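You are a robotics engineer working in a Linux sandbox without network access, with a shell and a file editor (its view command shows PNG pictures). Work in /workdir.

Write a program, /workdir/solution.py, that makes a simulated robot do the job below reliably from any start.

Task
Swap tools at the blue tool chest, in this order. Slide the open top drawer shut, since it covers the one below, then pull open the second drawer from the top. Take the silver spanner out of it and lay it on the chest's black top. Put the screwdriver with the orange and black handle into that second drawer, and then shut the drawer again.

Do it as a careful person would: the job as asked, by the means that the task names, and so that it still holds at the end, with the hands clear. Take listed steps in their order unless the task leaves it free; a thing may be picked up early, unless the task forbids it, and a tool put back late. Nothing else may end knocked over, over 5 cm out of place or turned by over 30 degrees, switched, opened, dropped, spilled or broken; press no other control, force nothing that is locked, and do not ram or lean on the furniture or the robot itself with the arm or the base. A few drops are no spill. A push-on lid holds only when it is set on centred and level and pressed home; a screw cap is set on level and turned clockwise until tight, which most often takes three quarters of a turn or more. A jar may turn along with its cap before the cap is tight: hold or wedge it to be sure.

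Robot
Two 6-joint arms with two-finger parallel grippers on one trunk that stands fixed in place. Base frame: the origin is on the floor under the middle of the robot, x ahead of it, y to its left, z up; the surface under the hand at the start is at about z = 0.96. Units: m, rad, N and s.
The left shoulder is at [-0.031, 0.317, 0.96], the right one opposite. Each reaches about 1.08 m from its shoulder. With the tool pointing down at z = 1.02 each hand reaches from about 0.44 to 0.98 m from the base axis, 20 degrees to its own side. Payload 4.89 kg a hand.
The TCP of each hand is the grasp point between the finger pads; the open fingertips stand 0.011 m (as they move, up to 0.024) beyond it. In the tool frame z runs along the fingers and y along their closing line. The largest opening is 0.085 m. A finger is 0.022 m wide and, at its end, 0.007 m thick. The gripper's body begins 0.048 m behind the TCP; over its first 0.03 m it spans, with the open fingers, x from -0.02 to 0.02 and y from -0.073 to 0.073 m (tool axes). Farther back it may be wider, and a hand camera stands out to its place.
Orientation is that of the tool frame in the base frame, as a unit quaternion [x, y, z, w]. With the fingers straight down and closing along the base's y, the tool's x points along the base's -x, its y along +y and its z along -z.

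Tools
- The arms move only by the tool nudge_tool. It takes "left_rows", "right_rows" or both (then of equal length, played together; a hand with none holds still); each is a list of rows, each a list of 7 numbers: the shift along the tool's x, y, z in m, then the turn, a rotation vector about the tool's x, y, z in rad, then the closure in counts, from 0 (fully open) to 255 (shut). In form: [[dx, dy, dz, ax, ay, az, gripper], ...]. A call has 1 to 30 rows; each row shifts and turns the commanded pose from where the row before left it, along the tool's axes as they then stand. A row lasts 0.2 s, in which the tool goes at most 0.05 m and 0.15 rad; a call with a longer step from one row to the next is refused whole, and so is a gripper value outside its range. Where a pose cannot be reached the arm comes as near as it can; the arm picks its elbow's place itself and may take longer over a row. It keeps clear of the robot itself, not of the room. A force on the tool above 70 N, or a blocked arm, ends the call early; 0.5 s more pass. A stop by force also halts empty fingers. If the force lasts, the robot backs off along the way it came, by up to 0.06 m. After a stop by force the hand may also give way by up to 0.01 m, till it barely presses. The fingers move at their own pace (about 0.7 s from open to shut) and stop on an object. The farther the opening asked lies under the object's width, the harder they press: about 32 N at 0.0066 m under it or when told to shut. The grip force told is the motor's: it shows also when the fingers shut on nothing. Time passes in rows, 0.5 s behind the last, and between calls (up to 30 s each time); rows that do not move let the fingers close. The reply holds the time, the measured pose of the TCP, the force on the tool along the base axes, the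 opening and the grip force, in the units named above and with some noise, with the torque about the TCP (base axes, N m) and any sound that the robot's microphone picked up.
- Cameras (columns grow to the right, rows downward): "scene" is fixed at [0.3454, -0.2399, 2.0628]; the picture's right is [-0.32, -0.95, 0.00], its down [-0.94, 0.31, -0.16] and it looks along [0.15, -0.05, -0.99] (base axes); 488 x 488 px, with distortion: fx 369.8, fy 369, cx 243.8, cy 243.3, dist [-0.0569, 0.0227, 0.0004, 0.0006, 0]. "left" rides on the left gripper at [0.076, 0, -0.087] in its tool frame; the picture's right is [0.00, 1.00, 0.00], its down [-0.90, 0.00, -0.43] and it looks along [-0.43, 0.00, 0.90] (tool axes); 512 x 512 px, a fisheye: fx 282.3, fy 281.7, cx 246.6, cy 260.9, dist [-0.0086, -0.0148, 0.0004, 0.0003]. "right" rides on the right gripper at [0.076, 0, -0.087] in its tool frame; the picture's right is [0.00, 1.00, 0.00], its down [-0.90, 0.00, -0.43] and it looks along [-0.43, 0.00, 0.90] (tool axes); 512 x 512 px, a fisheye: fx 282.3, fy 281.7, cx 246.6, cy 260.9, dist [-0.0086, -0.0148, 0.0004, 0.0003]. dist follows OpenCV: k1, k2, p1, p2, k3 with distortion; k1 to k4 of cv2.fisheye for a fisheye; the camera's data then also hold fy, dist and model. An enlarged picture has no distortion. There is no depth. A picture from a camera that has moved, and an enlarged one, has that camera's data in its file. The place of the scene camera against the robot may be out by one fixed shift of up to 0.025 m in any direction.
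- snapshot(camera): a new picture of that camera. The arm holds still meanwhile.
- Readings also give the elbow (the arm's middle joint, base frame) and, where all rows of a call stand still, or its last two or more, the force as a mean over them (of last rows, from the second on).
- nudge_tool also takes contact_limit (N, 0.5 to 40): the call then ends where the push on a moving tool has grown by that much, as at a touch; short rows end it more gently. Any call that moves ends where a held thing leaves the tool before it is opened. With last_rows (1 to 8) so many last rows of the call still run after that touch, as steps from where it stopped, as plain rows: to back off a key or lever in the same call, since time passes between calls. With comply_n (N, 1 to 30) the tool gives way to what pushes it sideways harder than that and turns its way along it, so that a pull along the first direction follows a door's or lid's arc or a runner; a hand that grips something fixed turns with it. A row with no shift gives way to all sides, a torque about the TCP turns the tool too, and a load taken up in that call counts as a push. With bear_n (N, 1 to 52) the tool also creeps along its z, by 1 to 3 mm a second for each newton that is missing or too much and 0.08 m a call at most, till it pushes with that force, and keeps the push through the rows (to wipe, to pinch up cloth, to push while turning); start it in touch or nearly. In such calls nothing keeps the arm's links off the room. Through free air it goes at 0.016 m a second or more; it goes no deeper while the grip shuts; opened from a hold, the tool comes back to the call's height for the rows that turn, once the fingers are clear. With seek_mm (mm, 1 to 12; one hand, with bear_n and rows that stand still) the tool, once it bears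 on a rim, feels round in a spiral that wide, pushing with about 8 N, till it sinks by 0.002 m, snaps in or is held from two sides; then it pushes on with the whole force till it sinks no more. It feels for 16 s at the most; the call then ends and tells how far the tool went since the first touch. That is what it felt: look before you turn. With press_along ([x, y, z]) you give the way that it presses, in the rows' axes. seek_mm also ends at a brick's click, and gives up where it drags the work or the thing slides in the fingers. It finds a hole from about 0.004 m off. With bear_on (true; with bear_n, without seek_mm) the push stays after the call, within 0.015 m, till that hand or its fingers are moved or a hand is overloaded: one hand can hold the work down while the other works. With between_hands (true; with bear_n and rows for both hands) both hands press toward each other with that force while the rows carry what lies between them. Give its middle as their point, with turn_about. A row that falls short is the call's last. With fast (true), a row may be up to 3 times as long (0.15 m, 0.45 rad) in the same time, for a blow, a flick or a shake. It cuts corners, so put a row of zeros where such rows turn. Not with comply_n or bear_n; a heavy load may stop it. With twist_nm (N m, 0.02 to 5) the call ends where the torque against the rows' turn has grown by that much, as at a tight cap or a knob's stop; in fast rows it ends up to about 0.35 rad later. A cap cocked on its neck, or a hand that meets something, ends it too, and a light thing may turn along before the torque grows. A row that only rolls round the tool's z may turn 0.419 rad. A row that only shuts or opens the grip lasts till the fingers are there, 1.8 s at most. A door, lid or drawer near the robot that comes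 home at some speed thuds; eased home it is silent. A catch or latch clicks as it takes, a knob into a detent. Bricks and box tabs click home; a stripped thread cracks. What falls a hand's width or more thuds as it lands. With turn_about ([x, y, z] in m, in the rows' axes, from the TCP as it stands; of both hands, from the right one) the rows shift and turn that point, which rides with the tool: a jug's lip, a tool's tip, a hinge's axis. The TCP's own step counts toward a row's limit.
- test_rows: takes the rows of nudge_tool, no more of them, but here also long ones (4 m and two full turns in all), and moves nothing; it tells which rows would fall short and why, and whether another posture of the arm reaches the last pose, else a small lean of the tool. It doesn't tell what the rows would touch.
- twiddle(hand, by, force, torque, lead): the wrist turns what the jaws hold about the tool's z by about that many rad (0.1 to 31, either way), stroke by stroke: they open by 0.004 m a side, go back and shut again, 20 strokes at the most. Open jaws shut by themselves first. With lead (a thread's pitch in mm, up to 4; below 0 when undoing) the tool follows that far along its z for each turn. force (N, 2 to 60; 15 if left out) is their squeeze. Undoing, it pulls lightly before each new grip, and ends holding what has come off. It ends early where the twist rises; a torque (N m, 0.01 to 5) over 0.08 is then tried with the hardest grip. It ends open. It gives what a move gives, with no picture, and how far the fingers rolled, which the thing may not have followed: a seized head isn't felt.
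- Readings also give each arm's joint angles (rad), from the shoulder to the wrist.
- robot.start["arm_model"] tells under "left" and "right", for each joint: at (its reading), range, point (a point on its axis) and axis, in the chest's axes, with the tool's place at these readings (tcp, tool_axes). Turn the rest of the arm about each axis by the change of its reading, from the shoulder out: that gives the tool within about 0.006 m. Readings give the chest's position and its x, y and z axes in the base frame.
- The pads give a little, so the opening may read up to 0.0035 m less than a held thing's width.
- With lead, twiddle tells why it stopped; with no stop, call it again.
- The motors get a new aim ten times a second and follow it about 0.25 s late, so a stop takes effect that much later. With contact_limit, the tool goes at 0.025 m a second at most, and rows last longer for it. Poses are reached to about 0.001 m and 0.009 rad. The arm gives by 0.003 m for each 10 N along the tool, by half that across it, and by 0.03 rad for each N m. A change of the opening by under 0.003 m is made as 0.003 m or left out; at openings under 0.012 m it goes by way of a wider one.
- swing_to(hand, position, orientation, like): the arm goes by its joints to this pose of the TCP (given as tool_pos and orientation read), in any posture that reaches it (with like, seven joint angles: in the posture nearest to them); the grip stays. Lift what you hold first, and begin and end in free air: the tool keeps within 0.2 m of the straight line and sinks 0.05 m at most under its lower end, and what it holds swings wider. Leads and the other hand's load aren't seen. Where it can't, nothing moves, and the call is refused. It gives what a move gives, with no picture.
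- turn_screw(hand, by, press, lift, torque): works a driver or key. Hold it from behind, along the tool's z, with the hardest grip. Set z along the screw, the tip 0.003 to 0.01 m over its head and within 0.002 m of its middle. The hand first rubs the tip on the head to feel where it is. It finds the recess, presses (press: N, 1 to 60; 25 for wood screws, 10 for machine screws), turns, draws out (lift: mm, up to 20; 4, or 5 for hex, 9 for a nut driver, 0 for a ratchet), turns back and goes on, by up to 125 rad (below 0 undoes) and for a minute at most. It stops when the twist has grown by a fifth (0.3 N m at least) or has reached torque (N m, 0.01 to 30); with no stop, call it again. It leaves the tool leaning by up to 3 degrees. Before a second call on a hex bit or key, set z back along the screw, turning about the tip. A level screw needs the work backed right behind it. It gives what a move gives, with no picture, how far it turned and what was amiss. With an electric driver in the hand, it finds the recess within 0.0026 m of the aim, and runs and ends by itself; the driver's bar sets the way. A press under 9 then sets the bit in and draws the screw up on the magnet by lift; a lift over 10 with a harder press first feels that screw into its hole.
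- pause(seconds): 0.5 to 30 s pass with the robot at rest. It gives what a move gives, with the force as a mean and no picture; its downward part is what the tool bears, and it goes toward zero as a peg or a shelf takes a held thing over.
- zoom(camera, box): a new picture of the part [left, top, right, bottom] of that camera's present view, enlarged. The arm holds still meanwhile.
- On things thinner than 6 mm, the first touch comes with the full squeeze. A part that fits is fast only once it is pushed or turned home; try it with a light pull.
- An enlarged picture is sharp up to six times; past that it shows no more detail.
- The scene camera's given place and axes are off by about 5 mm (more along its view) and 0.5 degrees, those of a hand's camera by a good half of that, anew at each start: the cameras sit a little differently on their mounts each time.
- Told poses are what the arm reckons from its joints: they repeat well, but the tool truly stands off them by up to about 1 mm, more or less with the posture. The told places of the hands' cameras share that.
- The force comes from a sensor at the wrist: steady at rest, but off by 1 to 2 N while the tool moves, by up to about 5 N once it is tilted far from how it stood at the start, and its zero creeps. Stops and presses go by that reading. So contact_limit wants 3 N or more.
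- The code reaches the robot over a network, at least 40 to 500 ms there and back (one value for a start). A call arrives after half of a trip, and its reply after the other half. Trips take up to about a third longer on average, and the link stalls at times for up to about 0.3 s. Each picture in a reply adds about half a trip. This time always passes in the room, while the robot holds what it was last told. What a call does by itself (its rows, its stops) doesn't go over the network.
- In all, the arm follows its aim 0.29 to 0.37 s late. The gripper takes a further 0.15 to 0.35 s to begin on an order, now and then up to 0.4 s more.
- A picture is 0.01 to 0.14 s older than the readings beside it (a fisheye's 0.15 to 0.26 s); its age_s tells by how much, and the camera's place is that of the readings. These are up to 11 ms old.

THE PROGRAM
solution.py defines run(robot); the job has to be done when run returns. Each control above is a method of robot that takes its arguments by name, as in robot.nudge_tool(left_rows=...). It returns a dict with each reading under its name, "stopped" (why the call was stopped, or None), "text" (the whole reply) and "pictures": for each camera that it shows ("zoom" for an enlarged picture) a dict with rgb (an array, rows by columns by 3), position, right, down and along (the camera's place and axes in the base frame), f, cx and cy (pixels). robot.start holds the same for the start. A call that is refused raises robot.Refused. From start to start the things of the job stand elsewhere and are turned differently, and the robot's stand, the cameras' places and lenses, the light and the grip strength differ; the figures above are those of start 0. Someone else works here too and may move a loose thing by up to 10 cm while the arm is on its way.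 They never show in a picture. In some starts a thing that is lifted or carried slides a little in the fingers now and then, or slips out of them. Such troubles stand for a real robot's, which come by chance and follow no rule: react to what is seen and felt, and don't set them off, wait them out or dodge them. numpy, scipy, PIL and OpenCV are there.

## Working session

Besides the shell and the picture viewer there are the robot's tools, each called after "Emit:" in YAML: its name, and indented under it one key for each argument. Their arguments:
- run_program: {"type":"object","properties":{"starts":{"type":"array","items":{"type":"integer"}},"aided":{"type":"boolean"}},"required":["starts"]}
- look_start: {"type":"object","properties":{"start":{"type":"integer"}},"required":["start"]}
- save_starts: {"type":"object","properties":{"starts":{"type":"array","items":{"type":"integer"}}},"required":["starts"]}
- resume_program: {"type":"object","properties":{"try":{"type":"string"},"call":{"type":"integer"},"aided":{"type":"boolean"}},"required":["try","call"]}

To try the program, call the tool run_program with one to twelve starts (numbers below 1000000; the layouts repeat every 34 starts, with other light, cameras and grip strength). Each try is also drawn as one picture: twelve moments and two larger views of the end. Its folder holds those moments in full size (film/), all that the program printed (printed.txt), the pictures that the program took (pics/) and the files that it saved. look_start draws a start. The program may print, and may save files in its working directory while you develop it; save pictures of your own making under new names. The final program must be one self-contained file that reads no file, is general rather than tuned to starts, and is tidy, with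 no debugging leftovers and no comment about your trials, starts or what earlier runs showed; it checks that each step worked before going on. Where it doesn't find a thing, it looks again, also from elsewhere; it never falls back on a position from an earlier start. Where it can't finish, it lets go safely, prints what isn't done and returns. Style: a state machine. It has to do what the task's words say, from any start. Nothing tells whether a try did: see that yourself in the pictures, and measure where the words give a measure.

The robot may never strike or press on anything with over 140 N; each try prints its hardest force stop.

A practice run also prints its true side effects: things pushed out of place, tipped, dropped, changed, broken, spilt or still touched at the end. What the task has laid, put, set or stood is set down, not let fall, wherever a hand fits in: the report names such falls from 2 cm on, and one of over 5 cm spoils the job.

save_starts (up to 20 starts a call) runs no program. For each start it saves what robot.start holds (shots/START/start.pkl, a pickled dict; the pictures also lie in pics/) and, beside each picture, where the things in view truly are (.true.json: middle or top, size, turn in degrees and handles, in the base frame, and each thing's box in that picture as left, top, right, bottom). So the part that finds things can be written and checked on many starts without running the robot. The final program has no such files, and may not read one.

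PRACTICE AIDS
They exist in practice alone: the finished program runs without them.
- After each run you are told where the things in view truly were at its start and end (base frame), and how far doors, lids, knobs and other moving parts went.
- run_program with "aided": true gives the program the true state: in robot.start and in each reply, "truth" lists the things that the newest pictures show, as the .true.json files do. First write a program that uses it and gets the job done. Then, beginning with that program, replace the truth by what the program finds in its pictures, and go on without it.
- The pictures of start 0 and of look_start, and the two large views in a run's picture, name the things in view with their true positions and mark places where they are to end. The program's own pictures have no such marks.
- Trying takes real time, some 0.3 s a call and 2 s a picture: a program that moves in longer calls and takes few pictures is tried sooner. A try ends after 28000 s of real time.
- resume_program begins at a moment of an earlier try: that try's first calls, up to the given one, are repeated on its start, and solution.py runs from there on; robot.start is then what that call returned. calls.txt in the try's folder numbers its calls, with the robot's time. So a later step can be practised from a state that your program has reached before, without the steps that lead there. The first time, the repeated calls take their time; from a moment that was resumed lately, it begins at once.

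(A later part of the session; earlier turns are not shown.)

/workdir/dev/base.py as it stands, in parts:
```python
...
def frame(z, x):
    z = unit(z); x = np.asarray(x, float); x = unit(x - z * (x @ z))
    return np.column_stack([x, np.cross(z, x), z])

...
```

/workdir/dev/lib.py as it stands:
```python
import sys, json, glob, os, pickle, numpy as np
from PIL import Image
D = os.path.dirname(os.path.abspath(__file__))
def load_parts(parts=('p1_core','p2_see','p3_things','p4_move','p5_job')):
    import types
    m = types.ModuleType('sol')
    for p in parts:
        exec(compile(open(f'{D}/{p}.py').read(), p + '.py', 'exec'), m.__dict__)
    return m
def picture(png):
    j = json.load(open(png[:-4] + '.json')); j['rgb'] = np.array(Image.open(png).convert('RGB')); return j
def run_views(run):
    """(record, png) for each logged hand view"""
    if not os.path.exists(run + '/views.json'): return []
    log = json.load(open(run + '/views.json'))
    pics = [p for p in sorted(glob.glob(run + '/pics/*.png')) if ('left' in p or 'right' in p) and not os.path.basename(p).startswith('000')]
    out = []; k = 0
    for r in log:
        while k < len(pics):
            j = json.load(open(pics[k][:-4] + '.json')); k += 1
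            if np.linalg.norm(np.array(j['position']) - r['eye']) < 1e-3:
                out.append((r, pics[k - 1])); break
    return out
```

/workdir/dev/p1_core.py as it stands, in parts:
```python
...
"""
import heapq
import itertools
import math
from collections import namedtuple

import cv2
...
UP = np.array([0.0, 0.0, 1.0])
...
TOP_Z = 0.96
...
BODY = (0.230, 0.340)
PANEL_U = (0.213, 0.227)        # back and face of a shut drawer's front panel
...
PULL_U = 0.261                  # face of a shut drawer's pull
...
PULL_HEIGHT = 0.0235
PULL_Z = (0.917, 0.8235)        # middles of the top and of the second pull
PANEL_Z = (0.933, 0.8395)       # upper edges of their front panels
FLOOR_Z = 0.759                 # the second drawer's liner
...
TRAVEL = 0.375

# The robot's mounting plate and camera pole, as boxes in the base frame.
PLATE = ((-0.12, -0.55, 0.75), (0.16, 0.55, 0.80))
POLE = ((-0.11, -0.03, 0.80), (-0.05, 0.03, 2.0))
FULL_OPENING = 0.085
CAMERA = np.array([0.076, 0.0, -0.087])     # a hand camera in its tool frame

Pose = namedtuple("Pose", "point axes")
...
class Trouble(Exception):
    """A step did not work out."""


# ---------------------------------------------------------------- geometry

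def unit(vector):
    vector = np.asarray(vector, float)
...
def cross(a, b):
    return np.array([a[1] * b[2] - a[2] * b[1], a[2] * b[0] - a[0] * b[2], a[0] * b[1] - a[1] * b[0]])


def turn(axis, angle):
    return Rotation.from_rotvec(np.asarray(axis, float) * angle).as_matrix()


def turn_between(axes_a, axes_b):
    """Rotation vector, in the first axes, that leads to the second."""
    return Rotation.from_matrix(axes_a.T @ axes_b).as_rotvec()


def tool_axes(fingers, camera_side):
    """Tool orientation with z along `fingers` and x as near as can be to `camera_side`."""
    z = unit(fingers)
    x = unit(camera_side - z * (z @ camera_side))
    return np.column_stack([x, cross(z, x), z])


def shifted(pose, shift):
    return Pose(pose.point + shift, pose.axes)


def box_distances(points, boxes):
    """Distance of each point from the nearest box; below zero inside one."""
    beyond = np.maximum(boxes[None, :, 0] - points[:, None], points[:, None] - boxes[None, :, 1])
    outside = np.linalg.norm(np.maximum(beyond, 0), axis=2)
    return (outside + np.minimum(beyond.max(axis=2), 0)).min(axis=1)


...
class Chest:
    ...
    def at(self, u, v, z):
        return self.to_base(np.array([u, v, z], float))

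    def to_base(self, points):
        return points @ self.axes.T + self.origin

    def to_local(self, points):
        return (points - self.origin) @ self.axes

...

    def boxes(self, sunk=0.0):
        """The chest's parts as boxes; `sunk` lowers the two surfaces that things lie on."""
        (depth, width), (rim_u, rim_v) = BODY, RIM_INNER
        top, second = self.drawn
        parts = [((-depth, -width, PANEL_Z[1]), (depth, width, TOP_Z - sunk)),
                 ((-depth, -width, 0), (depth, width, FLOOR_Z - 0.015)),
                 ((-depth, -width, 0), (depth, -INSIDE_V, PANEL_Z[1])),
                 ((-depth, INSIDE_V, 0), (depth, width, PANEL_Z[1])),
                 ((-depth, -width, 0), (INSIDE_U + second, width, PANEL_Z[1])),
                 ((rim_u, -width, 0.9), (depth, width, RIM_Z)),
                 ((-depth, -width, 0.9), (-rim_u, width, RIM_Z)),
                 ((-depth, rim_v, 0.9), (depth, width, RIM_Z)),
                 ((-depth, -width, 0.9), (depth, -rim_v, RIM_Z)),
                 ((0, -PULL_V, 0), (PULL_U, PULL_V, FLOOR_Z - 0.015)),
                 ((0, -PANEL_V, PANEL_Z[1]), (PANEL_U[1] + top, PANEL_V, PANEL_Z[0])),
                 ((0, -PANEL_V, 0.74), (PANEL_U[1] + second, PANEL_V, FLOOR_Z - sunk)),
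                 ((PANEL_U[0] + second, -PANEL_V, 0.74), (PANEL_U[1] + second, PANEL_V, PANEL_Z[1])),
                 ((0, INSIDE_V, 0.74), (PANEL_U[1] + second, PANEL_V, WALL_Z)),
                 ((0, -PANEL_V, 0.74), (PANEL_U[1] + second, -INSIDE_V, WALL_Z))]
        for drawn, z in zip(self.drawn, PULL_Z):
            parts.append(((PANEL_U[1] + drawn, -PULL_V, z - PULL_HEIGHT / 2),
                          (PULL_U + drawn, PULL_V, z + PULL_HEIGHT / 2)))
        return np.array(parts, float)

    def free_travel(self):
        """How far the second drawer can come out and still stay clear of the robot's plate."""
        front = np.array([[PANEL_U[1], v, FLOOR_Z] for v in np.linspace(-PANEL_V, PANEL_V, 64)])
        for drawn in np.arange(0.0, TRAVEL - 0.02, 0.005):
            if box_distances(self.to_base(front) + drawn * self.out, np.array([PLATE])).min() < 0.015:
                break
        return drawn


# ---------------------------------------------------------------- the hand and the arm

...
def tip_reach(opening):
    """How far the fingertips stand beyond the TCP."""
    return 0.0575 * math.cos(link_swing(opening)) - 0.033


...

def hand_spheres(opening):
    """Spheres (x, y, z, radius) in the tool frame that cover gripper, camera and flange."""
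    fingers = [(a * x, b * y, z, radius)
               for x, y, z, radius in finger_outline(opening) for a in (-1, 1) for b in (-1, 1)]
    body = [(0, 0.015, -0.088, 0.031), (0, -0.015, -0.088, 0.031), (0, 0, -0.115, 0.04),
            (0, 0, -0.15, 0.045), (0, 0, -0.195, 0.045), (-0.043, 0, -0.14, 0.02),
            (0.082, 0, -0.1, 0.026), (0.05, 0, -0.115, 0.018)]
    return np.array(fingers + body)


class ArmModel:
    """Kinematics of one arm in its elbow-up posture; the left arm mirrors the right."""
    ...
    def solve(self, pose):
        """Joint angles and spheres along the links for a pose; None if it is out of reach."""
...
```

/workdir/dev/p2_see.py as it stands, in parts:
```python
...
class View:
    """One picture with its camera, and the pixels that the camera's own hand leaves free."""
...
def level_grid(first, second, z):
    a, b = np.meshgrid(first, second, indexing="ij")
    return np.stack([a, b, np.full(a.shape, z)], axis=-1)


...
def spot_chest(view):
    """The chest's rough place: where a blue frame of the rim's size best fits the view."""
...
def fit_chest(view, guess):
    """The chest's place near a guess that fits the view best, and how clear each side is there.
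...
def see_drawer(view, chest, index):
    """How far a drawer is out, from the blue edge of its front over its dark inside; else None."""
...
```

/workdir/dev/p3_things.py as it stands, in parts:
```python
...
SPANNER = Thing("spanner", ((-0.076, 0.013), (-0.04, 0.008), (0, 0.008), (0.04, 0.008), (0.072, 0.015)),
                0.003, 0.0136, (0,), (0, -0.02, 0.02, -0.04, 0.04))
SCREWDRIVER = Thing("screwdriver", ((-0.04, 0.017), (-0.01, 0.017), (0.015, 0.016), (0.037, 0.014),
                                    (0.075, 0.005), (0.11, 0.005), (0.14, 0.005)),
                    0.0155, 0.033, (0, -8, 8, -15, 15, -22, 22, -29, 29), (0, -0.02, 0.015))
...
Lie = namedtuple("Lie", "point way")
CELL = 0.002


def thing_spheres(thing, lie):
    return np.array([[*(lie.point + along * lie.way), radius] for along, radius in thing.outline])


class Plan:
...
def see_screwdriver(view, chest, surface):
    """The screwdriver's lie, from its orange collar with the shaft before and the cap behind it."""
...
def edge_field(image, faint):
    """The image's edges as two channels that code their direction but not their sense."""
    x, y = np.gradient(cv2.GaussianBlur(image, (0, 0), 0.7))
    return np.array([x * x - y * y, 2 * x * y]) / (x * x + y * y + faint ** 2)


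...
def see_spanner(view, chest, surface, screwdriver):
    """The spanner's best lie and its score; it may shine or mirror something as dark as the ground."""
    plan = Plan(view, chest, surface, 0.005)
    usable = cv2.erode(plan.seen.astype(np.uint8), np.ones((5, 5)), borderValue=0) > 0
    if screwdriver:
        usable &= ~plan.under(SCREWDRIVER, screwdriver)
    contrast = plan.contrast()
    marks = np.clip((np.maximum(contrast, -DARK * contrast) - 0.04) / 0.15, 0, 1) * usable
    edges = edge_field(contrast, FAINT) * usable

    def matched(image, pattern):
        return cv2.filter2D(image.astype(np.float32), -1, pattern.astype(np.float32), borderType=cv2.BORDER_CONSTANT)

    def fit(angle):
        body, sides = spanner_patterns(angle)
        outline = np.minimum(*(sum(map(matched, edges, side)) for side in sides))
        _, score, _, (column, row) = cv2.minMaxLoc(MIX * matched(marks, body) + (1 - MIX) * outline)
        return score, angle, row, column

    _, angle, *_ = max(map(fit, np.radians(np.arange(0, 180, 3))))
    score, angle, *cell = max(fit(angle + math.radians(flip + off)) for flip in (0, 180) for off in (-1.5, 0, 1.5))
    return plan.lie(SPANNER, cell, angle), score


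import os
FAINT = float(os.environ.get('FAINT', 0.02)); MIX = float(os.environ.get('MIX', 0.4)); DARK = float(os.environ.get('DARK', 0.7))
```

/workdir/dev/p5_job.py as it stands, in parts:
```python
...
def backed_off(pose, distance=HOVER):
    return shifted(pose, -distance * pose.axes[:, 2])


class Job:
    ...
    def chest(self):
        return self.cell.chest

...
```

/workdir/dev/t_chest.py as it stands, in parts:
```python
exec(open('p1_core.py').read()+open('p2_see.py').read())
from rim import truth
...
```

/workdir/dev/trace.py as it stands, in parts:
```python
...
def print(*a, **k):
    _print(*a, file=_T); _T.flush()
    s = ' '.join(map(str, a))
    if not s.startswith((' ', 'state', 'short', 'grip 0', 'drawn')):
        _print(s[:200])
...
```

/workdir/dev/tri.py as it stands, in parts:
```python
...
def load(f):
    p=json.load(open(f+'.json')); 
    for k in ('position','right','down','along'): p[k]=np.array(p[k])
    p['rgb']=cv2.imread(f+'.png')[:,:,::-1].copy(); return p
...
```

```bash
cd /workdir/dev; python3 - <<'E'
import re
s=open('p1_core.py').read()
s=s.replace("import heapq\n","import contextlib\nimport heapq\n")
s=s.replace("import math\nfrom","import math\nimport random\nfrom")
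s=s.replace('''    return Rotation.from_rotvec(np.asarray(axis, float) * angle).as_matrix()
''','''    return cv2.Rodrigues(np.asarray(axis, float) * angle)[0]
''')
s=s.replace('''# The robot's mounting plate''','''# Room beside and behind the chest where other furniture may stand, as boxes in its frame.
SURROUNDINGS = (((-2, 0.44, 0), (0.52, 2, 1.06)), ((-2, -2, 0), (0.52, -0.44, 1.06)),
                ((-2, 0.62, 0), (0.52, 2, 3)), ((-2, -2, 0), (0.52, -0.62, 3)), ((-2, -2, 0), (-0.26, 2, 3)))

# The robot's mounting plate''')
s=s.replace('''def box_distances(''','''def backed_off(pose, distance):
    return shifted(pose, -distance * pose.axes[:, 2])


def leaning(toward, degrees):
    """The downward direction, tilted toward a level one."""
    return math.sin(math.radians(degrees)) * toward - math.cos(math.radians(degrees)) * UP


def swung(direction, degrees):
    """A direction turned about the vertical."""
    return turn(UP, math.radians(degrees)) @ direction


def box_distances(''')
s=s.replace('''    def boxes(self, sunk=0.0):''','''    def open_part(self, surface):
        """The two corners of that part of a surface which has nothing over it."""
        low, high = np.array(surface.low), np.array(surface.high)
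        if surface.z < TOP_Z:
            low[0] = PULL_U
        return low, high

    @contextlib.contextmanager
    def supposing(self, index, drawn):
        """Let a drawer count as out by that much for a while."""
        actual, self.drawn[index] = self.drawn[index], drawn
        try:
            yield
        finally:
            self.drawn[index] = actual

    def boxes(self, sunk=0.0):''')
s=s.replace('''        return drawn


# ---------------------------------------------------------------- the hand''','''        return float(drawn)


# ---------------------------------------------------------------- the hand''')
s=s.replace('''def hand_spheres(opening):
    """Spheres (x, y, z, radius) in the tool frame that cover gripper, camera and flange."""''','''def hand_spheres(opening):
    """Spheres (x, y, z, radius) in the tool frame that cover pads (first), gripper, camera and flange."""''')
s=s.replace('''CAMERA = np.array''','''PAD_SPHERES = 12
NO_SPHERES = np.zeros((0, 4))
CAMERA = np.array''')
open('p1_core.py','w').write(s)
s=open('p3_things.py').read()
s=s[:s.index("\n\nimport os")].rstrip()+"\n"
s=s.replace("-DARK * contrast","-0.5 * contrast").replace("edge_field(contrast, FAINT)","edge_field(contrast, 0.025)").replace("MIX * matched(marks, body) + (1 - MIX) * outline","0.35 * matched(marks, body) + 0.65 * outline")
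open('p3_things.py','w').write(s)
E
cat > p4_move.py <<'E'


# ---------------------------------------------------------------- moving

LEAST_ROOM = 0.004      # no move is planned with less clearance
TIGHT = 0.012           # with less than this a move goes slowly and ends at a touch
LEAST_MARGIN = 0.08     # no joint is planned to come nearer to its end

# How a hand comes down on a surface: from the hover, along its fingers, to the pose.
Landing = namedtuple("Landing", "pose hover opening")


def best_first(options, judge):
    """Yield the judge's results, cheapest first, judging no more options than it takes.

    Options are (cost, option) pairs. The judge returns (further cost, result); an endless cost drops one.
    """
    heap = [(cost, rank, False, option) for rank, (cost, option) in enumerate(options)]
    heapq.heapify(heap)
    while heap:
        cost, rank, judged, item = heapq.heappop(heap)
        if judged:
            yield item
            continue
        further, result = judge(*item)
        if further < math.inf:
            heapq.heappush(heap, (cost + further, rank, True, result))


class Arm:
    """One arm: its readings, the pose it was last sent to, its load, and straight moves."""

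    def __init__(self, cell, side):
        self.cell, self.side = cell, side
        self.model = ArmModel(cell.reading, side)
        self.aim = self.pose
        self.closure = 0
        self.load = NO_SPHERES
        self.rest = Pose(np.array([0.36, -0.34, 1.28]) * self.model.mirror, tool_axes(-UP, np.array([-1.0, 0, 0])))

    @property
    def pose(self):
        reading = self.cell.reading
        return Pose(np.array(reading[self.side + "_tool_pos"]),
                    Rotation.from_quat(reading[self.side + "_orientation"]).as_matrix())

    @property
    def opening(self):
        return min(self.cell.reading[self.side + "_gripper_width"], FULL_OPENING)

    @property
    def holding(self):
        return len(self.load) > 0

    @property
    def parked(self):
        return np.linalg.norm(self.aim.point - self.rest.point) < 0.02

    def spheres(self, pose, hand):
        """Joint angles and the spheres of hand and links in the base frame; None if out of reach."""
        solved = self.model.solve(pose)
        if solved is None:
            return None
        spheres = np.vstack([hand, solved[1]])
        spheres[:len(hand), :3] = pose.point + hand[:, :3] @ pose.axes.T
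        return solved[0], spheres

    def line(self, start, end, step=0.04):
        """Poses along a straight move; the last joint goes the way that its range allows."""
        ends = [self.model.solve(pose) for pose in (start, end)]
        spins = [0.0, 0.0] if None in ends else [joints[5] * self.model.mirror[1] for joints, _ in ends]
        first = start.axes @ turn(UP, -spins[0])
        swing = turn_between(first, end.axes @ turn(UP, -spins[1]))
        spin = spins[1] - spins[0]
        angle = np.linalg.norm(swing[:2]) + abs(swing[2] + spin)
        count = math.ceil(max(np.linalg.norm(end.point - start.point), angle / 3, 1e-6) / step)
        return [Pose(start.point + t * (end.point - start.point), first @ turn(swing, t) @ turn(UP, spins[0] + t * spin))
                for t in np.arange(1, count + 1) / count]

    def path(self, corners, step):
        return (pose for a, b in zip(corners, corners[1:]) for pose in self.line(a, b, step))

    def rows(self, poses):
        return [[*map(float, a.axes.T @ (b.point - a.point)), *map(float, turn_between(a.axes, b.axes)), self.closure]
                for a, b in zip([self.aim] + poses, poses)]

    def agrees(self, corners):
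        """Whether the robot's own check finds the poses along these corners reachable."""
        poses = list(self.path([self.aim] + corners, 0.15))
        if len(poses) > 30:
            poses = list(self.path([self.aim] + corners, 0.35))
        try:
            reply = self.cell.robot.test_rows(**{self.side + "_rows": self.rows(poses)})
        except self.cell.robot.Refused:
            return True
        return "fall short" not in reply["text"]

    def send(self, poses, **limits):
        """One call of rows; False if it was stopped or fell short."""
        stopped = self.cell.nudge(**{self.side + "_rows": self.rows(poses)}, **limits)
        self.aim, pose = poses[-1], self.pose
        off = np.linalg.norm(pose.point - self.aim.point)
        turned = np.linalg.norm(turn_between(pose.axes, self.aim.axes))
        if stopped or off > 0.0025 or turned > 0.02:
            self.aim = pose
        return not stopped and off < 0.01 and turned < 0.06

    def follow(self, poses, **limits):
        """Go through the poses; False if a touch, or anything else, ended the move early."""
        arrived = all(self.send(poses[first:first + 30], **limits) for first in range(0, len(poses), 30))
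        if self.holding and not arrived:
            self.send([self.aim] * 2)
        if self.holding and self.opening < 0.0015:
            self.load = NO_SPHERES
            raise Slip("it slipped out of the fingers")
        return arrived

    def move(self, goal, step=0.02, **limits):
        return self.follow(self.line(self.aim, goal, step), **limits)

    def shift(self, shift, step=0.02, **limits):
        return self.move(shifted(self.aim, shift), step, **limits)

    def touch_down(self, pose, force=4):
        """Go along the fingers till they or their load touch; returns how far short of the pose that is."""
        near = backed_off(pose, 0.008)
        if self.short_of(near) < 0.002 or self.move(near, contact_limit=force + 1):
            self.move(backed_off(pose, -0.01), 0.002, contact_limit=force)
        return self.short_of(pose)

    def short_of(self, pose):
        return (pose.point - self.pose.point) @ pose.axes[:, 2]

    def set_opening(self, opening):
        closure = round(255 * (1 - opening / FULL_OPENING))
        if closure != self.closure or abs(self.opening - opening) > 0.004:
            self.closure = closure
            self.follow([self.aim])

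    def look(self):
        self.follow([self.aim])
        reply = self.cell.robot.snapshot(camera=self.side)
        return View(reply["pictures"][self.side], self.pose, self.opening)


class Cell:
    """The robot in its room: both arms, the chest, what lies about, and ways that keep clear of them."""

    def __init__(self, robot):
        self.robot = robot
        self.reading = robot.start
        self.arms = [Arm(self, "right"), Arm(self, "left")]
        self.chest = None
        self.obstacles = NO_SPHERES
        self.setbacks = 0
        self.chance = random.Random(0)

    def nudge(self, **arguments):
        self.reading = self.robot.nudge_tool(**arguments)
        return self.reading["stopped"]

    def other(self, arm):
        return self.arms[arm is self.arms[0]]

    def ranked(self, options, judge):
        """Like best_first, for options that begin with an arm.

        Changing arms costs a little, and after setbacks the order is stirred so that other ways get their turn.
        """
        change = {arm: 0 if self.other(arm).parked else 4 for arm in self.arms}
        return best_first([(cost + change[option[0]] + 12 * self.setbacks * self.chance.random(), option)
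                           for cost, option in options], judge)

    def room(self, arm, poses, opening, load=NO_SPHERES, landing=False, pads=True):
        """Yield clearance and joint margin for each pose; the other arm counts as parked.

        In passing, the two surfaces count as higher, for what may lie on them; in a landing,
        pads and load may meet them. Without `pads`, these may touch anything.
        """
        other = self.other(arm)
        balls = np.vstack([other.spheres(other.rest, hand_spheres(FULL_OPENING))[1] + (0, 0, 0, 0.03), self.obstacles])
        hand = np.vstack([load, hand_spheres(opening)[0 if pads else PAD_SPHERES:]])
        low = len(load) + pads * PAD_SPHERES
        if self.chest:
            boxes = [np.vstack([self.chest.boxes(sunk), SURROUNDINGS]) for sunk in ((0.03, 0) if landing else (-0.02,) * 2)]
        for pose in poses:
            placed = arm.spheres(pose, hand)
            if placed is None:
                yield -math.inf, -math.inf
                continue
            centres, radii = placed[1][:, :3], placed[1][:, 3]
            gaps = np.minimum(box_distances(centres, np.array([PLATE, POLE])) - 0.02,
                              (np.linalg.norm(centres[:, None] - balls[:, :3], axis=2) - balls[:, 3]).min(axis=1))
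            if self.chest:
                parts = np.split(self.chest.to_local(centres), [low])
                gaps = np.minimum(gaps, np.concatenate([box_distances(*pair) for pair in zip(parts, boxes)]))
            yield (gaps - radii).min(), arm.model.margin(placed[0])

    def penalty(self, arm, poses, opening, **manner):
        """Cost for tight room or joints near their ends at these poses; endless if they will not do."""
        worst = 0.0
        for clearance, margin in self.room(arm, poses, opening, **manner):
            if clearance < LEAST_ROOM or margin < LEAST_MARGIN:
                return math.inf
            worst = max(worst, 2500 * max(0, 0.016 - clearance) + 60 * max(0, 0.35 - margin))
        return worst

    def landing(self, arm, pose, opening, width=0.0, load=NO_SPHERES):
        """Cost and Landing for a hand that passes both with that opening and, shut to a width, with a load."""
        def cost(poses):
            free = self.penalty(arm, poses, opening, landing=True)
            return max(free, self.penalty(arm, poses, width, load=load, landing=True)) if free < math.inf else free

        poses = [backed_off(pose, height / -pose.axes[2, 2]) for height in (0, 0.013, 0.027, 0.04, 0.05, 0.06)]
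        lower = cost(poses[:4])
        upper = cost(poses[4:]) if lower < math.inf else lower
        if upper < lower + 10:
            return max(lower, upper), Landing(pose, poses[-1], opening)
        return lower + 10, Landing(pose, poses[3], opening)

    def ways(self, start, goal):
        """Corners of the ways worth trying: straight, or out of a nook, up, across and down."""
        def exits(pose, far_end):
            if self.chest is None or pose.point[2] > TOP_Z:
                return [pose]
            to_middle = np.mean(self.chest.open_part(self.chest.liner), axis=0)[0] - self.chest.to_local(pose.point)[0]
            outs = [shifted(pose, by * self.chest.out) for by in (0.015, 0.06, to_middle)]
            return [pose, *outs, Pose(outs[-1].point, far_end.axes)]

        def raised(pose, z):
            return pose if pose.point[2] > z else shifted(pose, (z - pose.point[2]) * UP)

        ways = {}
        for leave, enter, z in itertools.product(exits(start, goal), exits(goal, start), (1.04, 1.09, 1.17)):
            up, over = raised(leave, z), raised(enter, z)
            for middle in ([], [up], [over], [up, over]):
                corners = {np.append(*pose).round(4).tobytes(): pose for pose in [start, leave, *middle, enter]}
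                ways[tuple(corners)] = [pose for pose in corners.values() if pose is not goal] + [goal]
        return [corners if len(corners) > 1 else [start, goal] for corners in ways.values()]

    def route(self, arm, start, goal, opening, load):
        """Corners of the best clear way between two poses, or None; a tight start may be left."""
        first_clearance, first_margin = next(self.room(arm, [start], opening, load))

        def judge(*corners):
            cost = 0.0
            for count, (clearance, margin) in enumerate(self.room(arm, arm.path(corners, 0.015), opening, load)):
                if (clearance < min(LEAST_ROOM, max(first_clearance, -0.03) - 0.002 + 0.004 * count)
                        or margin < min(LEAST_MARGIN, max(first_margin, 0) - 0.02) - 0.02):
                    return math.inf, None
                cost += 5 * max(0, 0.03 - clearance)
            return cost, list(corners)

        if self.penalty(arm, [goal], opening, load=load) == math.inf:
            return None
        options = [(sum(0.02 + np.linalg.norm(a.point - b.point) for a, b in zip(corners, corners[1:]))
                    + 0.1 * self.setbacks * self.chance.random(), corners) for corners in self.ways(start, goal)]
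        return next(best_first(options, judge), None)

    def travel(self, arm, goal, opening=None, then=()):
        """Go to the goal by a clear way; False if there is none, or if the poses in `then` are out of reach."""
        narrow = arm.opening if opening is None else min(arm.opening, opening)
        corners = self.route(arm, arm.aim, goal, narrow, arm.load)
        if corners is None:
            return False
        if goal is not arm.rest:
            self.park(self.other(arm))
        if not arm.agrees(corners[1:] + list(then)):
            return False
        if narrow < arm.opening:
            arm.set_opening(opening)
        for start, end in zip(corners, corners[1:]):
            clearance, _ = min(self.room(arm, arm.line(start, end, 0.015), narrow, arm.load))
            limits = dict(contact_limit=12) if clearance < TIGHT else {}
            if not arm.move(end, 0.025 if arm.holding else 0.04, **limits):
                arm.follow(arm.line(arm.aim, start, 0.01)[:3])
                raise Trouble(f"the {arm.side} arm was stopped on its way")
        if opening is not None:
            arm.set_opening(opening)
        return True

    def park(self, arm):
        if not arm.parked and not self.travel(arm, arm.rest):
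            arm.shift(-0.04 * arm.aim.axes[:, 2], contact_limit=12)
            raise Trouble(f"the {arm.side} arm found no way to its rest")

    def survey(self, target, distance, slant, bearing):
        """A hand camera's view of a point, from about this distance, slant and side."""
        def judge(arm, distance, slant, bearing):
            toward = swung(-self.chest.out, bearing)
            axes = tool_axes(leaning(toward, 0.8 * slant - 8), -toward - UP)
            pose = Pose(target - distance * leaning(toward, slant) - axes @ CAMERA, axes)
            return self.penalty(arm, [pose], FULL_OPENING), (arm, pose)

        options = [(300 * abs(d) + abs(s) + 0.3 * abs(b), (arm, distance + d, slant + s, bearing + b))
                   for arm in self.arms for d in (0, -0.05, 0.05) for s in (0, 8, -8, 16) for b in (0, -25, 25)]
        for arm, pose in self.ranked(options, judge):
            if self.travel(arm, pose, FULL_OPENING):
                return arm.look()
        for arm in self.arms:
            self.park(arm)
        raise Trouble("no viewpoint can be reached")

    def overview(self):
        """The fixed camera's view, with both arms out of the way."""
        for arm in self.arms:
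            self.park(arm)
        return View(self.robot.snapshot(camera="scene")["pictures"]["scene"])
E
python3 - <<'E'
s=open('/workdir/dev/p1_core.py').read()
s=s.replace('''    """A step did not work out."""
''','''    """A step did not work out."""


class Slip(Trouble):
    """A held tool has left the fingers."""
''')
open('/workdir/dev/p1_core.py','w').write(s)
E
grep -h '^short' ../runs/0{09,10}*/trace.txt | awk '{printf "%.4f ", $2}' | tr ' ' '\n' | sort -n | tr '\n' ' '; echo; grep -h '^grip 0' ../runs/0{09,10}*/trace.txt | sort | uniq -c | tr '\n' ';'; grep -h "left the tool" ../runs/0{09,10}*/trace.txt | cut -c1-90
```

```text
-0.0024 -0.0017 -0.0015 -0.0013 -0.0011 -0.0010 -0.0009 -0.0009 -0.0009 -0.0009 -0.0008 -0.0008 -0.0007 -0.0007 -0.0007 -0.0006 -0.0006 -0.0005 -0.0005 -0.0005 -0.0004 -0.0003 -0.0003 -0.0003 -0.0003 -0.0002 -0.0002 -0.0001 -0.0001 -0.0001 -0.0001 -0.0000 -0.0000 -0.0000 0.0000 0.0001 0.0001 0.0001 0.0002 0.0002 0.0003 0.0003 0.0003 0.0003 0.0003 0.0003 0.0004 0.0005 0.0005 0.0006 0.0006 0.0008 0.0009 0.0160 0.0214 0.0219 0.0231 0.0235 0.0244 0.0295 0.0324 
      8 grip 0.0;      1 grip 0.0127;      1 grip 0.0128;      1 grip 0.013;      1 grip 0.0132;      5 grip 0.0135;      4 grip 0.0136;      2 grip 0.0137;      1 grip 0.0149;      2 grip 0.03;      1 grip 0.0328;      1 grip 0.0331;      3 grip 0.0332;      1 grip 0.0333;      2 grip 0.0335;      2 grip 0.0336;      1 grip 0.0337;      1 grip 0.034;    97.7 r 17  [0.6116, -0.1498, 1.0274] F [0.7, -0.4, 1.7] w 0.0 30.6 q [0.04, 0.1, 2.06,
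    92.6 r 5  [0.4902, 0.2922, 0.8273] F [-0.4, -0.3, 0.1] w 0.0 26.1 q [0.87, 0.97, 0.93,
    113.1 r 5  [0.491, 0.2907, 0.8323] F [0.2, 0.3, -0.4] w 0.0 29.2 q [0.86, 0.96, 0.94, 
    182.4 l 18  [0.6145, 0.2155, 1.0118] F [-0.2, -0.6, 0.3] w 0.0 21.2 q [0.12, 0.24, 1.6
    131.5 l 1  [0.8253, 0.0413, 0.9845] F [1.3, 0.2, 0.9] w 0.0 20.3 q [0.3, 0.89, 0.7, 1.
    132.8 l 22  [0.5851, 0.0981, 1.0297] F [0.2, -0.5, 0.6] w 0.0 20.9 q [0.33, 0.29, 1.52
    86.7 r 22  [0.6238, 0.0513, 1.0298] F [0.3, 1.0, 0.0] w 0.0 28.5 q [0.52, 0.4, 1.55, 2
    141.8 l 5  [0.8893, 0.0513, 1.0265] F [-0.9, -0.5, -1.5] w 0.0 28.0 q [0.31, 0.94, 0.6grep: ../runs/009*/trace.txt: No such file or directory
grep: ../runs/009*/trace.txt: No such file or directory
grep: ../runs/009*/trace.txt: No such file or directory
```

```bash
cd /workdir/dev; python3 - <<'E'
s=open('p4_move.py').read()
s=s.replace("margin < min(LEAST_MARGIN, max(first_margin, 0) - 0.02) - 0.02","margin < min(LEAST_MARGIN, first_margin) - 0.03")
open('p4_move.py','w').write(s)
s=open('p3_things.py').read()
s=s.replace('''CELL = 0.002
''','''CELL = 0.002            # the grid of a Plan
''')
open('p3_things.py','w').write(s)
E
cat > p5_job.py <<'E'


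# ---------------------------------------------------------------- the drawers

def tip_pose(point, axes):
    """The pose with the shut fingertips over a point of a level surface and their lowest corner on it."""
    sag = 0.011 * abs(axes[2, 0]) + 0.007 * abs(axes[2, 1])
    return Pose(point + sag * UP - tip_reach(0) * axes[:, 2], axes)


def push_drawer(cell, index, until):
    """Push a drawer by its pull, till it is out by `until` or home; returns how far it is still out."""
    chest = cell.chest
    start = chest.drawn[index]

    def judge(arm, v, lean, bearing):
        toward = swung(-chest.out, bearing)
        axes = tool_axes(leaning(toward, lean), -toward)
        home = Pose(chest.at(PULL_U, v, PULL_Z[index]) - axes @ (-0.011, 0, tip_reach(0)), axes)
        worst = 0.0
        for drawn in np.linspace(start, until, 4):
            with chest.supposing(index, drawn):
                poses = [shifted(home, (drawn + gap) * chest.out) for gap in (0, 0.035)]
                worst = max(worst, cell.penalty(arm, poses, 0, pads=False))
        return worst, (arm, home)

    options = [(60 * abs(v) + 0.2 * abs(lean - 30) + 0.2 * abs(bearing), (arm, v, lean, bearing))
               for arm in cell.arms for v in (0, -0.08, 0.08, -0.16, 0.16)
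               for lean in (10, 20, 30, 40, 50) for bearing in (0, -20, 20)]
    for arm, home in cell.ranked(options, judge):
        if cell.travel(arm, shifted(home, (start + 0.035) * chest.out), 0, then=[shifted(home, until * chest.out)]):
            break
    else:
        raise Trouble("the drawer's pull is out of reach")
    if arm.move(shifted(home, max(until, 0.018) * chest.out), 0.04, contact_limit=40) and not until:
        arm.shift(-0.034 * chest.out, 0.002, contact_limit=40 if cell.setbacks else 20)
    left = float((arm.pose.point - home.point) @ chest.out)
    chest.drawn[index] = max(left, 0.0)
    arm.shift(0.035 * chest.out)
    return left


def unlatch_drawer(cell):
    """Pinch the second pull with a level hand and draw it out of its catch."""
    chest = cell.chest
    start, end, opening = chest.drawn[1], 0.085, 0.055

    def judge(arm, v, bearing, camera_side):
        axes = tool_axes(swung(-chest.out, bearing), camera_side * chest.side)
        home = Pose(chest.at(PULL_U - 0.001, v, PULL_Z[1]), axes)
        poses = [shifted(home, drawn * chest.out) for drawn in (start + 0.012, start + 0.06, end + 0.04)]
        return cell.penalty(arm, poses, opening, pads=False), (arm, home)

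    options = [(40 * abs(v) + 0.3 * abs(bearing), (arm, v, bearing, camera_side))
               for arm in cell.arms for v in (0, -0.07, 0.07, -0.14, 0.14, -0.21, 0.21)
               for bearing in (0, -12, 12, -24, 24) for camera_side in (1, -1)]
    for arm, home in cell.ranked(options, judge):
        before, grip, clear = (shifted(home, drawn * chest.out) for drawn in (start + 0.06, start, end + 0.04))
        if cell.travel(arm, before, opening, then=[grip, clear]):
            break
    else:
        raise Trouble("the second pull is out of reach")

    def pinched():
        return abs(arm.opening - PULL_HEIGHT) < 0.006

    arm.move(grip, 0.04, contact_limit=8)
    arm.set_opening(0)
    if pinched() and arm.shift(0.02 * chest.out, 0.003) and pinched():
        arm.shift((end - start - 0.02) * chest.out, 0.008)
    held = pinched()
    chest.drawn[1] = max(0.0, float((arm.pose.point - home.point) @ chest.out))
    arm.set_opening(opening)
    arm.shift(0.04 * chest.out)
    if not held or chest.drawn[1] < end - 0.01:
        raise Trouble("the second drawer did not follow the fingers")


def draw_drawer(cell):
    """Hook the shut fingers behind the second drawer's front and pull it out till it stops."""
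    chest = cell.chest
    start, end = chest.drawn[1], chest.free_travel()

    def judge(arm, v, lean, camera_side):
        axes = tool_axes(leaning(-chest.out, lean), camera_side * chest.out)
        home = Pose(chest.at(PANEL_U[0] - 0.012, v, PANEL_Z[1]) - axes @ (0, 0, tip_reach(0) - 0.016), axes)
        entry = shifted(home, (start - 0.012) * chest.out)
        cost = cell.penalty(arm, [backed_off(entry, 0.06), entry], 0, pads=False)
        with chest.supposing(1, end + 0.02):
            cost = max(cost, cell.penalty(arm, [shifted(home, (end + 0.008) * chest.out)], 0, pads=False))
        return cost, (arm, home, entry)

    options = [(60 * abs(v) + 0.3 * lean - 3 * camera_side, (arm, v, lean, camera_side))
               for arm in cell.arms for v in (0, -0.08, 0.08, -0.16, 0.16)
               for lean in (12, 18, 24, 30) for camera_side in (1, -1)]
    for arm, home, entry in cell.ranked(options, judge):
        if cell.travel(arm, backed_off(entry, 0.05), 0, then=[entry, shifted(home, (end + 0.02) * chest.out)]):
            break
    else:
        raise Trouble("the second drawer's front is out of reach")
    if arm.move(entry, contact_limit=6):
        if arm.move(shifted(home, end * chest.out), 0.04, contact_limit=40):
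            arm.shift(0.028 * chest.out, 0.002, contact_limit=8)
        chest.drawn[1] = float(np.clip((arm.pose.point - home.point) @ chest.out, start, TRAVEL))
        arm.shift(-0.012 * chest.out)
    arm.move(backed_off(arm.aim, 0.06))


# ---------------------------------------------------------------- handling a tool

# A way of taking a tool: the arm, its Landing, and the tool's spheres in the tool frame.
Grip = namedtuple("Grip", "arm landing load")


def carried(pose, lie, new_lie):
    """Where a pose goes that moves along with a tool from one lie to another."""
    spin = turn(UP, math.atan2(cross(lie.way, new_lie.way)[2], lie.way @ new_lie.way))
    return Pose(new_lie.point + spin @ (pose.point - lie.point), spin @ pose.axes)


def grips(cell, thing, lie):
    """Yield the ways to take a tool where it lies, best first."""
    def judge(arm, flip, lean, roll, shift, play):
        axes = turn(lie.way, math.radians(roll)) @ tool_axes(leaning(lie.way, lean), flip * lie.way)
        opening = thing.width + play - 0.0006 * abs(roll)
        sag = 0.011 * abs(axes[2, 0]) + (opening / 2 + 0.007) * abs(axes[2, 1])
        past_axis = (thing.height - sag) / -axes[2, 2]
        pose = Pose(lie.point + shift * lie.way + (past_axis - tip_reach(opening)) * axes[:, 2], axes)
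        load = thing_spheres(thing, lie)
        load[:, :3] = (load[:, :3] - pose.point) @ axes
        cost, landing = cell.landing(arm, pose, opening, thing.width, load)
        return cost + 3 * np.linalg.norm(turn_between(arm.aim.axes, axes)), Grip(arm, landing, load)

    options = [(abs(lean) + 2.5 * abs(roll) + 500 * abs(shift) + 2000 * (0.029 - play), (arm, flip, lean, roll, shift, play))
               for arm in cell.arms for flip in (1, -1) for lean in range(-50, 51, 5)
               for roll in thing.rolls for shift in thing.shifts for play in ((0.029,) if roll else (0.029, 0.018))]
    return cell.ranked(options, judge)


def spots(cell, thing, lie, surface):
    """(cost, lie) for the lies that are well within a surface and apart from what else lies about."""
    chest = cell.chest
    low, high = chest.open_part(surface)
    places = level_grid(*(np.linspace(a + 0.04, b - 0.04, 13) for a, b in zip(low, high)), surface.z + thing.height)
    found = []
    for angle in range(0, 360, 15):
        way = swung(chest.out, angle)
        for point in chest.to_base(places).reshape(-1, 3):
            centres, radii = np.hsplit(thing_spheres(thing, Lie(point, way)), [3])
            flat = chest.to_local(centres)[:, :2]
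            edge = (np.minimum(flat - low, high - flat) - radii).min()
            apart = np.linalg.norm(centres[:, None] - cell.obstacles[:, :3], axis=2).min(initial=1)
            if edge > 0.015 and apart > 0.08:
                effort = 30 * np.linalg.norm((point - lie.point)[:2]) + 3 * math.acos(np.clip(way @ lie.way, -1, 1))
                found.append((effort + 600 * max(0, 0.07 - edge) + 300 * max(0, 0.17 - apart), Lie(point, way)))
    return found


def placings(cell, thing, lie, grip, free_spots):
    """Yield the best few (spot, Landing) for setting down a tool that was gripped at a lie."""
    def judge(arm, spot, play):
        pose = carried(grip.landing.pose, lie, spot)
        cost, landing = cell.landing(arm, pose, thing.width + play, thing.width, grip.load)
        return cost, (spot, landing)

    options = [(cost + 1000 * (0.02 - play), (grip.arm, spot, play)) for cost, spot in free_spots for play in (0.02, 0.01)]
    return itertools.islice(cell.ranked(options, judge), 8)


def rakings(cell, thing, lie, surface):
    """Yield (arm, Landing, poses of the stroke) for raking a tool toward the handy part of its surface."""
    chest = cell.chest
    low, high = chest.open_part(surface)
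    u, v, _ = chest.to_local(lie.point)
    handy = chest.at(max((low[0] + high[0]) / 2, high[0] - 0.14), np.clip(v, -0.12, 0.12), surface.z)
    on_surface = lie.point - thing.height * UP
    across = cross(UP, lie.way)
    (back, back_radius), (front, front_radius) = thing.outline[0], thing.outline[-1]
    contacts = [(on_surface + (back - back_radius) * lie.way, lie.way, 15),
                (on_surface + (front + front_radius) * lie.way, -lie.way, 15)]
    contacts += [(on_surface + along * lie.way - sense * thing.width / 2 * across, sense * across, 500 * abs(along))
                 for sense in (1, -1) for along in (0, -0.03, 0.03)]

    def judge(arm, contact, heading, length, lean, bearing, camera_side):
        def raking(gone, lean):
            toward = swung(-heading, bearing)
            return tip_pose(contact + gone * heading, tool_axes(leaning(toward, lean), swung(toward, camera_side)))

        behind = 0.011 + 0.011 / math.cos(math.radians(lean)) + 1.5 * thing.height * math.tan(math.radians(lean))
        cost, landing = cell.landing(arm, raking(-behind, lean), 0)
        for last_lean in (lean, lean / 2, 0) if cost < math.inf else ():
            stroke = [raking(-behind + t * (behind + length - 0.01), lean + t * (last_lean - lean))
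                      for t in np.linspace(0, 1, 9)[1:]]
            leaving = [backed_off(stroke[-1], by) for by in (0.02, 0.04)]
            further = cell.penalty(arm, stroke + leaving, 0, landing=True)
            if further < math.inf:
                return max(cost, further) + 0.2 * (lean - last_lean), (arm, landing, stroke)
        return math.inf, None

    options = []
    for contact, heading, cost in contacts:
        wanted = min((handy - on_surface) @ heading, 0.12)
        options += [(cost - 500 * length + 0.5 * lean + 0.3 * abs(bearing) + 0.02 * abs(camera_side - 180),
                     (arm, contact, heading, length, lean, bearing, camera_side))
                    for length in (wanted, wanted / 2) if length > 0.02 for arm in cell.arms for lean in range(0, 56, 9)
                    for bearing in (0, -25, 25) for camera_side in (0, 90, 180, 270)]
    return cell.ranked(options, judge)


# ---------------------------------------------------------------- the job

STEPS = ("shut the top drawer", "open the second drawer", "lay the spanner on the top",
         "put the screwdriver into the second drawer", "shut the second drawer")
VIEWPOINTS = ((0, 0), (0.12, 14), (-0.12, 14), (0, 22))     # shift along the chest, further slant
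FAINT, SURE = 0.25, 0.45                                    # scores of a sighting
MOST_VISITS = 14


class Job:
    """The state machine. Each state does one thing, checks it and returns the next state."""

    def __init__(self, robot):
        self.cell = Cell(robot)
        self.step = 0
        self.visits = Counter()
        self.lies = {}          # where the tools were last seen, or laid
        self.surface = None     # where the present tool is expected
        self.laid = False       # whether it was set down on its goal
        self.repeats = 0        # how often it has been found again at one place
        self.grip = self.spot = self.landing = None

    @property
    def chest(self):
        return self.cell.chest

    @property
    def thing(self):
        return SPANNER if self.step <= 2 else SCREWDRIVER

    @property
    def goal(self):
        return self.chest.top if self.thing is SPANNER else self.chest.liner

    def run(self):
        state = self.find_chest
        try:
            while state and self.visits[state] < MOST_VISITS:
                self.visits[state] += 1
                try:
                    state = state()
                except Slip as slip:
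                    print(f"The {self.thing.name}: {slip}.")
                    state = self.slipped
                except (Trouble, self.cell.robot.Refused) as trouble:
                    print(f"While trying to {STEPS[self.step]}: {trouble}.")
                    self.cell.setbacks += 1
                    state = self.resumption()
        finally:
            self.withdraw()

    def resumption(self):
        """The state that takes up the present step again."""
        if any(arm.holding for arm in self.cell.arms):
            return self.carry
        return (self.find_chest, self.check_open, self.find_thing, self.find_thing, self.check_shut)[self.step]

    def step_done(self):
        self.step += 1
        self.visits.clear()
        self.cell.setbacks = self.repeats = 0
        self.laid = False

    def withdraw(self):
        """Set down whatever is still held, park both arms and tell what is left."""
        for arm in self.cell.arms:
            with contextlib.suppress(Trouble, self.cell.robot.Refused):
                if arm.holding:
                    arm.shift(-0.4 * UP, contact_limit=5)
                    arm.load = NO_SPHERES
                    arm.set_opening(self.thing.width + 0.015)
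                    arm.move(backed_off(arm.aim, 0.04), contact_limit=12)
            with contextlib.suppress(Trouble, self.cell.robot.Refused):
                self.cell.park(arm)
        print("Not done: " + "; ".join(STEPS[self.step:]) + "." if self.step < len(STEPS) else "Done.")

    def look_at(self, surface, viewpoint=0):
        """A hand camera's view of the top or into the second drawer, from one of the viewpoints."""
        v, slant = VIEWPOINTS[viewpoint]
        if surface.z == TOP_Z:
            return self.cell.survey(self.chest.at(0.03, v, TOP_Z), 0.43, 30 + slant / 2, -120 * v)
        target = self.chest.at(BODY[0] + self.chest.drawn[1] / 2, v, FLOOR_Z)
        return self.cell.survey(target, 0.4, 5 + slant, -120 * v)

    def note(self, thing, lie):
        """Remember a tool's lie; all but the present tool are obstacles."""
        self.lies[thing] = lie
        self.cell.obstacles = np.vstack(
            [NO_SPHERES] + [thing_spheres(*entry) for entry in self.lies.items() if entry[0] is not self.thing])

    # ------------------------------------------------ the chest and its drawers

    def find_chest(self):
        cell, attempt = self.cell, self.visits[self.find_chest] - 1
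        overview = cell.overview()
        wide = overview if attempt % 3 == 0 else cell.arms[attempt % 3 - 1].look()
        cell.chest, _ = fit_chest(wide, spot_chest(wide))
        cell.chest.drawn[0] = see_drawer(wide, cell.chest, 0) or cell.chest.free_travel()
        view = cell.survey(cell.chest.at(0.06, 0, TOP_Z), 0.47, 38, 0)
        chest, sides = fit_chest(view, cell.chest)
        if sides[0] < 0.08 or sides[2:].max() < 0.08:
            raise Trouble("the chest is not clearly in view")
        chest.drawn[0] = see_drawer(view, chest, 0) or cell.chest.drawn[0]
        cell.chest = chest
        screwdriver = see_screwdriver(view, chest, chest.top) or see_screwdriver(overview, chest, chest.top)
        if screwdriver:
            self.note(SCREWDRIVER, screwdriver)
        return self.shut_top

    def shut_top(self):
        left = push_drawer(self.cell, 0, 0)
        if abs(left) > 0.013:
            raise Trouble(f"the top drawer stopped {left:.3f} m from home")
        self.chest.origin += left * self.chest.out
        self.chest.drawn[0] = 0.0
        self.step_done()
        return self.unlatch

    def unlatch(self):
        unlatch_drawer(self.cell)
        return self.draw_out

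    def draw_out(self):
        draw_drawer(self.cell)
        return self.check_open

    def gauge_drawer(self):
        """Hold the second drawer's felt travel against the pictures; where none bears it out, they win."""
        seen = []
        for viewpoint in range(3):
            seen.append(see_drawer(self.look_at(self.chest.liner, viewpoint), self.chest, 1) or 0.0)
            if abs(seen[-1] - self.chest.drawn[1]) < 0.035:
                return self.chest.drawn[1]
        self.chest.drawn[1] = float(np.median(seen))
        return self.chest.drawn[1]

    def check_open(self):
        drawn = self.gauge_drawer()
        if drawn < 0.07:
            return self.unlatch
        if drawn < max(0.15, self.chest.free_travel() - 0.05 * self.visits[self.draw_out]):
            self.cell.setbacks += 1
            return self.draw_out
        self.step_done()
        self.surface = self.chest.liner
        return self.find_thing

    def shut_second(self):
        if self.chest.drawn[1] > 0.22:
            push_drawer(self.cell, 1, 0.12)
            return self.shut_second
        left = push_drawer(self.cell, 1, 0)
        if abs(left) > 0.006:
            raise Trouble(f"the second drawer stopped {left:.3f} m from home")
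        self.chest.drawn[1] = 0.0
        return self.check_shut

    def check_shut(self):
        if self.gauge_drawer() > 0:
            return self.shut_second
        self.step_done()
        return None

    # ------------------------------------------------ the tools

    def sight(self, view, surface):
        """The present tool's best lie on a surface in a view, and the score of that sighting."""
        screwdriver = see_screwdriver(view, self.chest, surface)
        if self.thing is SCREWDRIVER:
            return screwdriver, float(screwdriver is not None)
        if surface.z == TOP_Z:
            if screwdriver:
                self.note(SCREWDRIVER, screwdriver)
            screwdriver = self.lies.get(SCREWDRIVER)
        return see_spanner(view, self.chest, surface, screwdriver)

    def search(self):
        """Look over both surfaces till the sightings of one place add up; returns (lie, surface) or None."""
        near = self.surface
        far = self.chest.liner if near.z == TOP_Z else self.chest.top
        sightings = [(FAINT, self.lies[self.thing])] if self.laid else []
        best = 0, None
        for surface, viewpoint in ((near, 0), (near, 3), (far, 0), (near, 1), (near, 2), (far, 3), (far, 1), (far, 2)):
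            lie, score = self.sight(self.look_at(surface, viewpoint), surface)
            if score >= FAINT:
                sightings.append((score, lie))
                support = sum(score for score, other in sightings if np.linalg.norm(other.point - lie.point) < 0.025)
                if support > best[0]:
                    best = support, (lie, surface)
                if support >= SURE + 0.15 * self.repeats:
                    break
        return best[1]

    def find_thing(self):
        thing, found = self.thing, self.search()
        if found:
            lie, self.surface = found
            before = self.lies.get(thing)
            same = self.visits[self.reach] and np.linalg.norm(before.point - lie.point) < 0.015
            self.repeats = self.repeats + 1 if same else 0
            self.cell.setbacks = self.repeats
            self.note(thing, lie)
            self.laid = self.laid and self.surface == self.goal
        elif not self.laid:
            raise Trouble(f"the {thing.name} is nowhere to be seen")
        if not self.laid:
            if self.surface != self.goal or self.visits[self.find_thing] < MOST_VISITS - 2:
                return self.reach
            print(f"The {thing.name} fell to its place and could not be taken up again.")
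        self.step_done()
        self.surface = self.chest.top
        return self.find_thing if thing is SPANNER else self.shut_second

    def reach(self):
        """Bring a hand over the tool, in a grip with which it can also be carried and set down."""
        cell, thing, lie = self.cell, self.thing, self.lies[self.thing]
        if self.repeats % 4 == 3:
            return self.rake
        free_spots = spots(cell, thing, lie, self.goal)
        for grip in itertools.islice(grips(cell, thing, lie), 40):
            arm, (pose, hover, opening), load = grip
            if (any(cell.route(arm, hover, landing.hover, thing.width, load)
                    for _, landing in itertools.islice(placings(cell, thing, lie, grip, free_spots), 3))
                    and cell.travel(arm, hover, opening, then=[pose])):
                self.grip = grip
                return self.take_aim
        return self.rake

    def take_aim(self):
        """Look again from close by: the tool may have been moved meanwhile."""
        thing, before = self.thing, self.lies[self.thing]
        arm, (pose, _, opening), load = self.grip
        seen, score = self.sight(arm.look(), self.surface)
        across = cross(UP, before.way)
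        if (score < FAINT or abs((seen.point - before.point) @ before.way) > 0.03
                or abs((seen.point - before.point) @ across) > 0.018 or abs(seen.way @ across) > 0.2):
            return self.pick_up if self.repeats else self.find_thing
        lie = Lie(before.point + across * ((seen.point - before.point) @ across), seen.way * np.sign(seen.way @ before.way))
        self.note(thing, lie)
        cost, landing = self.cell.landing(arm, carried(pose, before, lie), opening, thing.width, load)
        if cost == math.inf:
            return self.reach
        self.grip = Grip(arm, landing, load)
        arm.move(landing.hover, contact_limit=8)
        return self.pick_up

    def pick_up(self):
        thing = self.thing
        arm, (pose, hover, opening), load = self.grip
        if arm.touch_down(pose) < 0.008:
            arm.move(backed_off(arm.aim, tip_reach(thing.width) - tip_reach(opening) - 0.001))
            arm.set_opening(0)
            if abs(arm.opening - thing.width) < 0.003 + 0.1 * thing.width:
                arm.load = load
                if not arm.move(hover, 0.01, contact_limit=12):
                    raise Trouble(f"the {thing.name} caught on something")
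                return self.carry
            arm.set_opening(opening)
        arm.move(hover, contact_limit=12)
        print(f"The {thing.name} was not between the fingers.")
        return self.find_thing

    def rake(self):
        """Rake a tool that cannot be gripped toward a handier place, with the shut fingertips."""
        cell, thing = self.cell, self.thing
        for arm, landing, stroke in itertools.islice(rakings(cell, thing, self.lies[thing], self.surface), 40):
            if cell.travel(arm, landing.hover, 0, then=[landing.pose, stroke[-1]]):
                break
        else:
            raise Trouble(f"the {thing.name} is out of reach")
        if arm.touch_down(landing.pose) < 0.004:
            felt = (arm.pose.point - landing.pose.point)[2] + 0.001
            corners = [arm.aim] + [shifted(pose, felt * UP) for pose in stroke]
            arm.follow(list(arm.path(corners, 0.006)), contact_limit=15)
        arm.move(backed_off(arm.aim, 0.04), contact_limit=12)
        return self.find_thing

    def carry(self):
        cell, thing, lie, arm = self.cell, self.thing, self.lies[self.thing], self.grip.arm
        for self.spot, self.landing in placings(cell, thing, lie, self.grip, spots(cell, thing, lie, self.goal)):
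            if cell.travel(arm, self.landing.hover, then=[self.landing.pose]):
                break
        else:
            raise Trouble(f"there is no way to a free place for the {thing.name}")
        screwdriver = thing is SPANNER and see_screwdriver(arm.look(), self.chest, self.goal)
        if screwdriver and np.linalg.norm(screwdriver.point - self.spot.point) < 0.1:
            self.note(SCREWDRIVER, screwdriver)
            return self.carry
        return self.set_down

    def set_down(self):
        """Lower the tool till the surface bears it; one that has turned in the fingers is pressed level."""
        arm, (pose, hover, opening) = self.grip.arm, self.landing
        if arm.touch_down(pose) > 0.006 and arm.touch_down(pose, force=12) > 0.015:
            arm.move(hover)
            raise Trouble(f"the {self.thing.name} met something on its way down")
        arm.load = NO_SPHERES
        arm.set_opening(opening)
        arm.move(hover)
        self.note(self.thing, self.spot)
        self.surface, self.laid = self.goal, True
        return self.find_thing

    def slipped(self):
        """Get the hand clear, and expect the tool on the surface under it."""
        arm = self.grip.arm
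        u, _, z = self.chest.to_local(arm.pose.point)
        self.surface = self.chest.top if u < BODY[0] and z > TOP_Z else self.chest.liner
        lacking = self.surface.z + 0.06 - z
        if lacking > 0:
            arm.move(backed_off(arm.aim, lacking), contact_limit=12)
        return self.find_thing


def run(robot):
    Job(robot).run()
E
sed -i 's/^from collections import namedtuple/from collections import Counter, namedtuple/' p1_core.py
python3 - <<'E'
import sys; sys.path.insert(0,'/workdir/dev')
from lib import *
S=load_parts()
print('ok')
E
```

```text
ok
```

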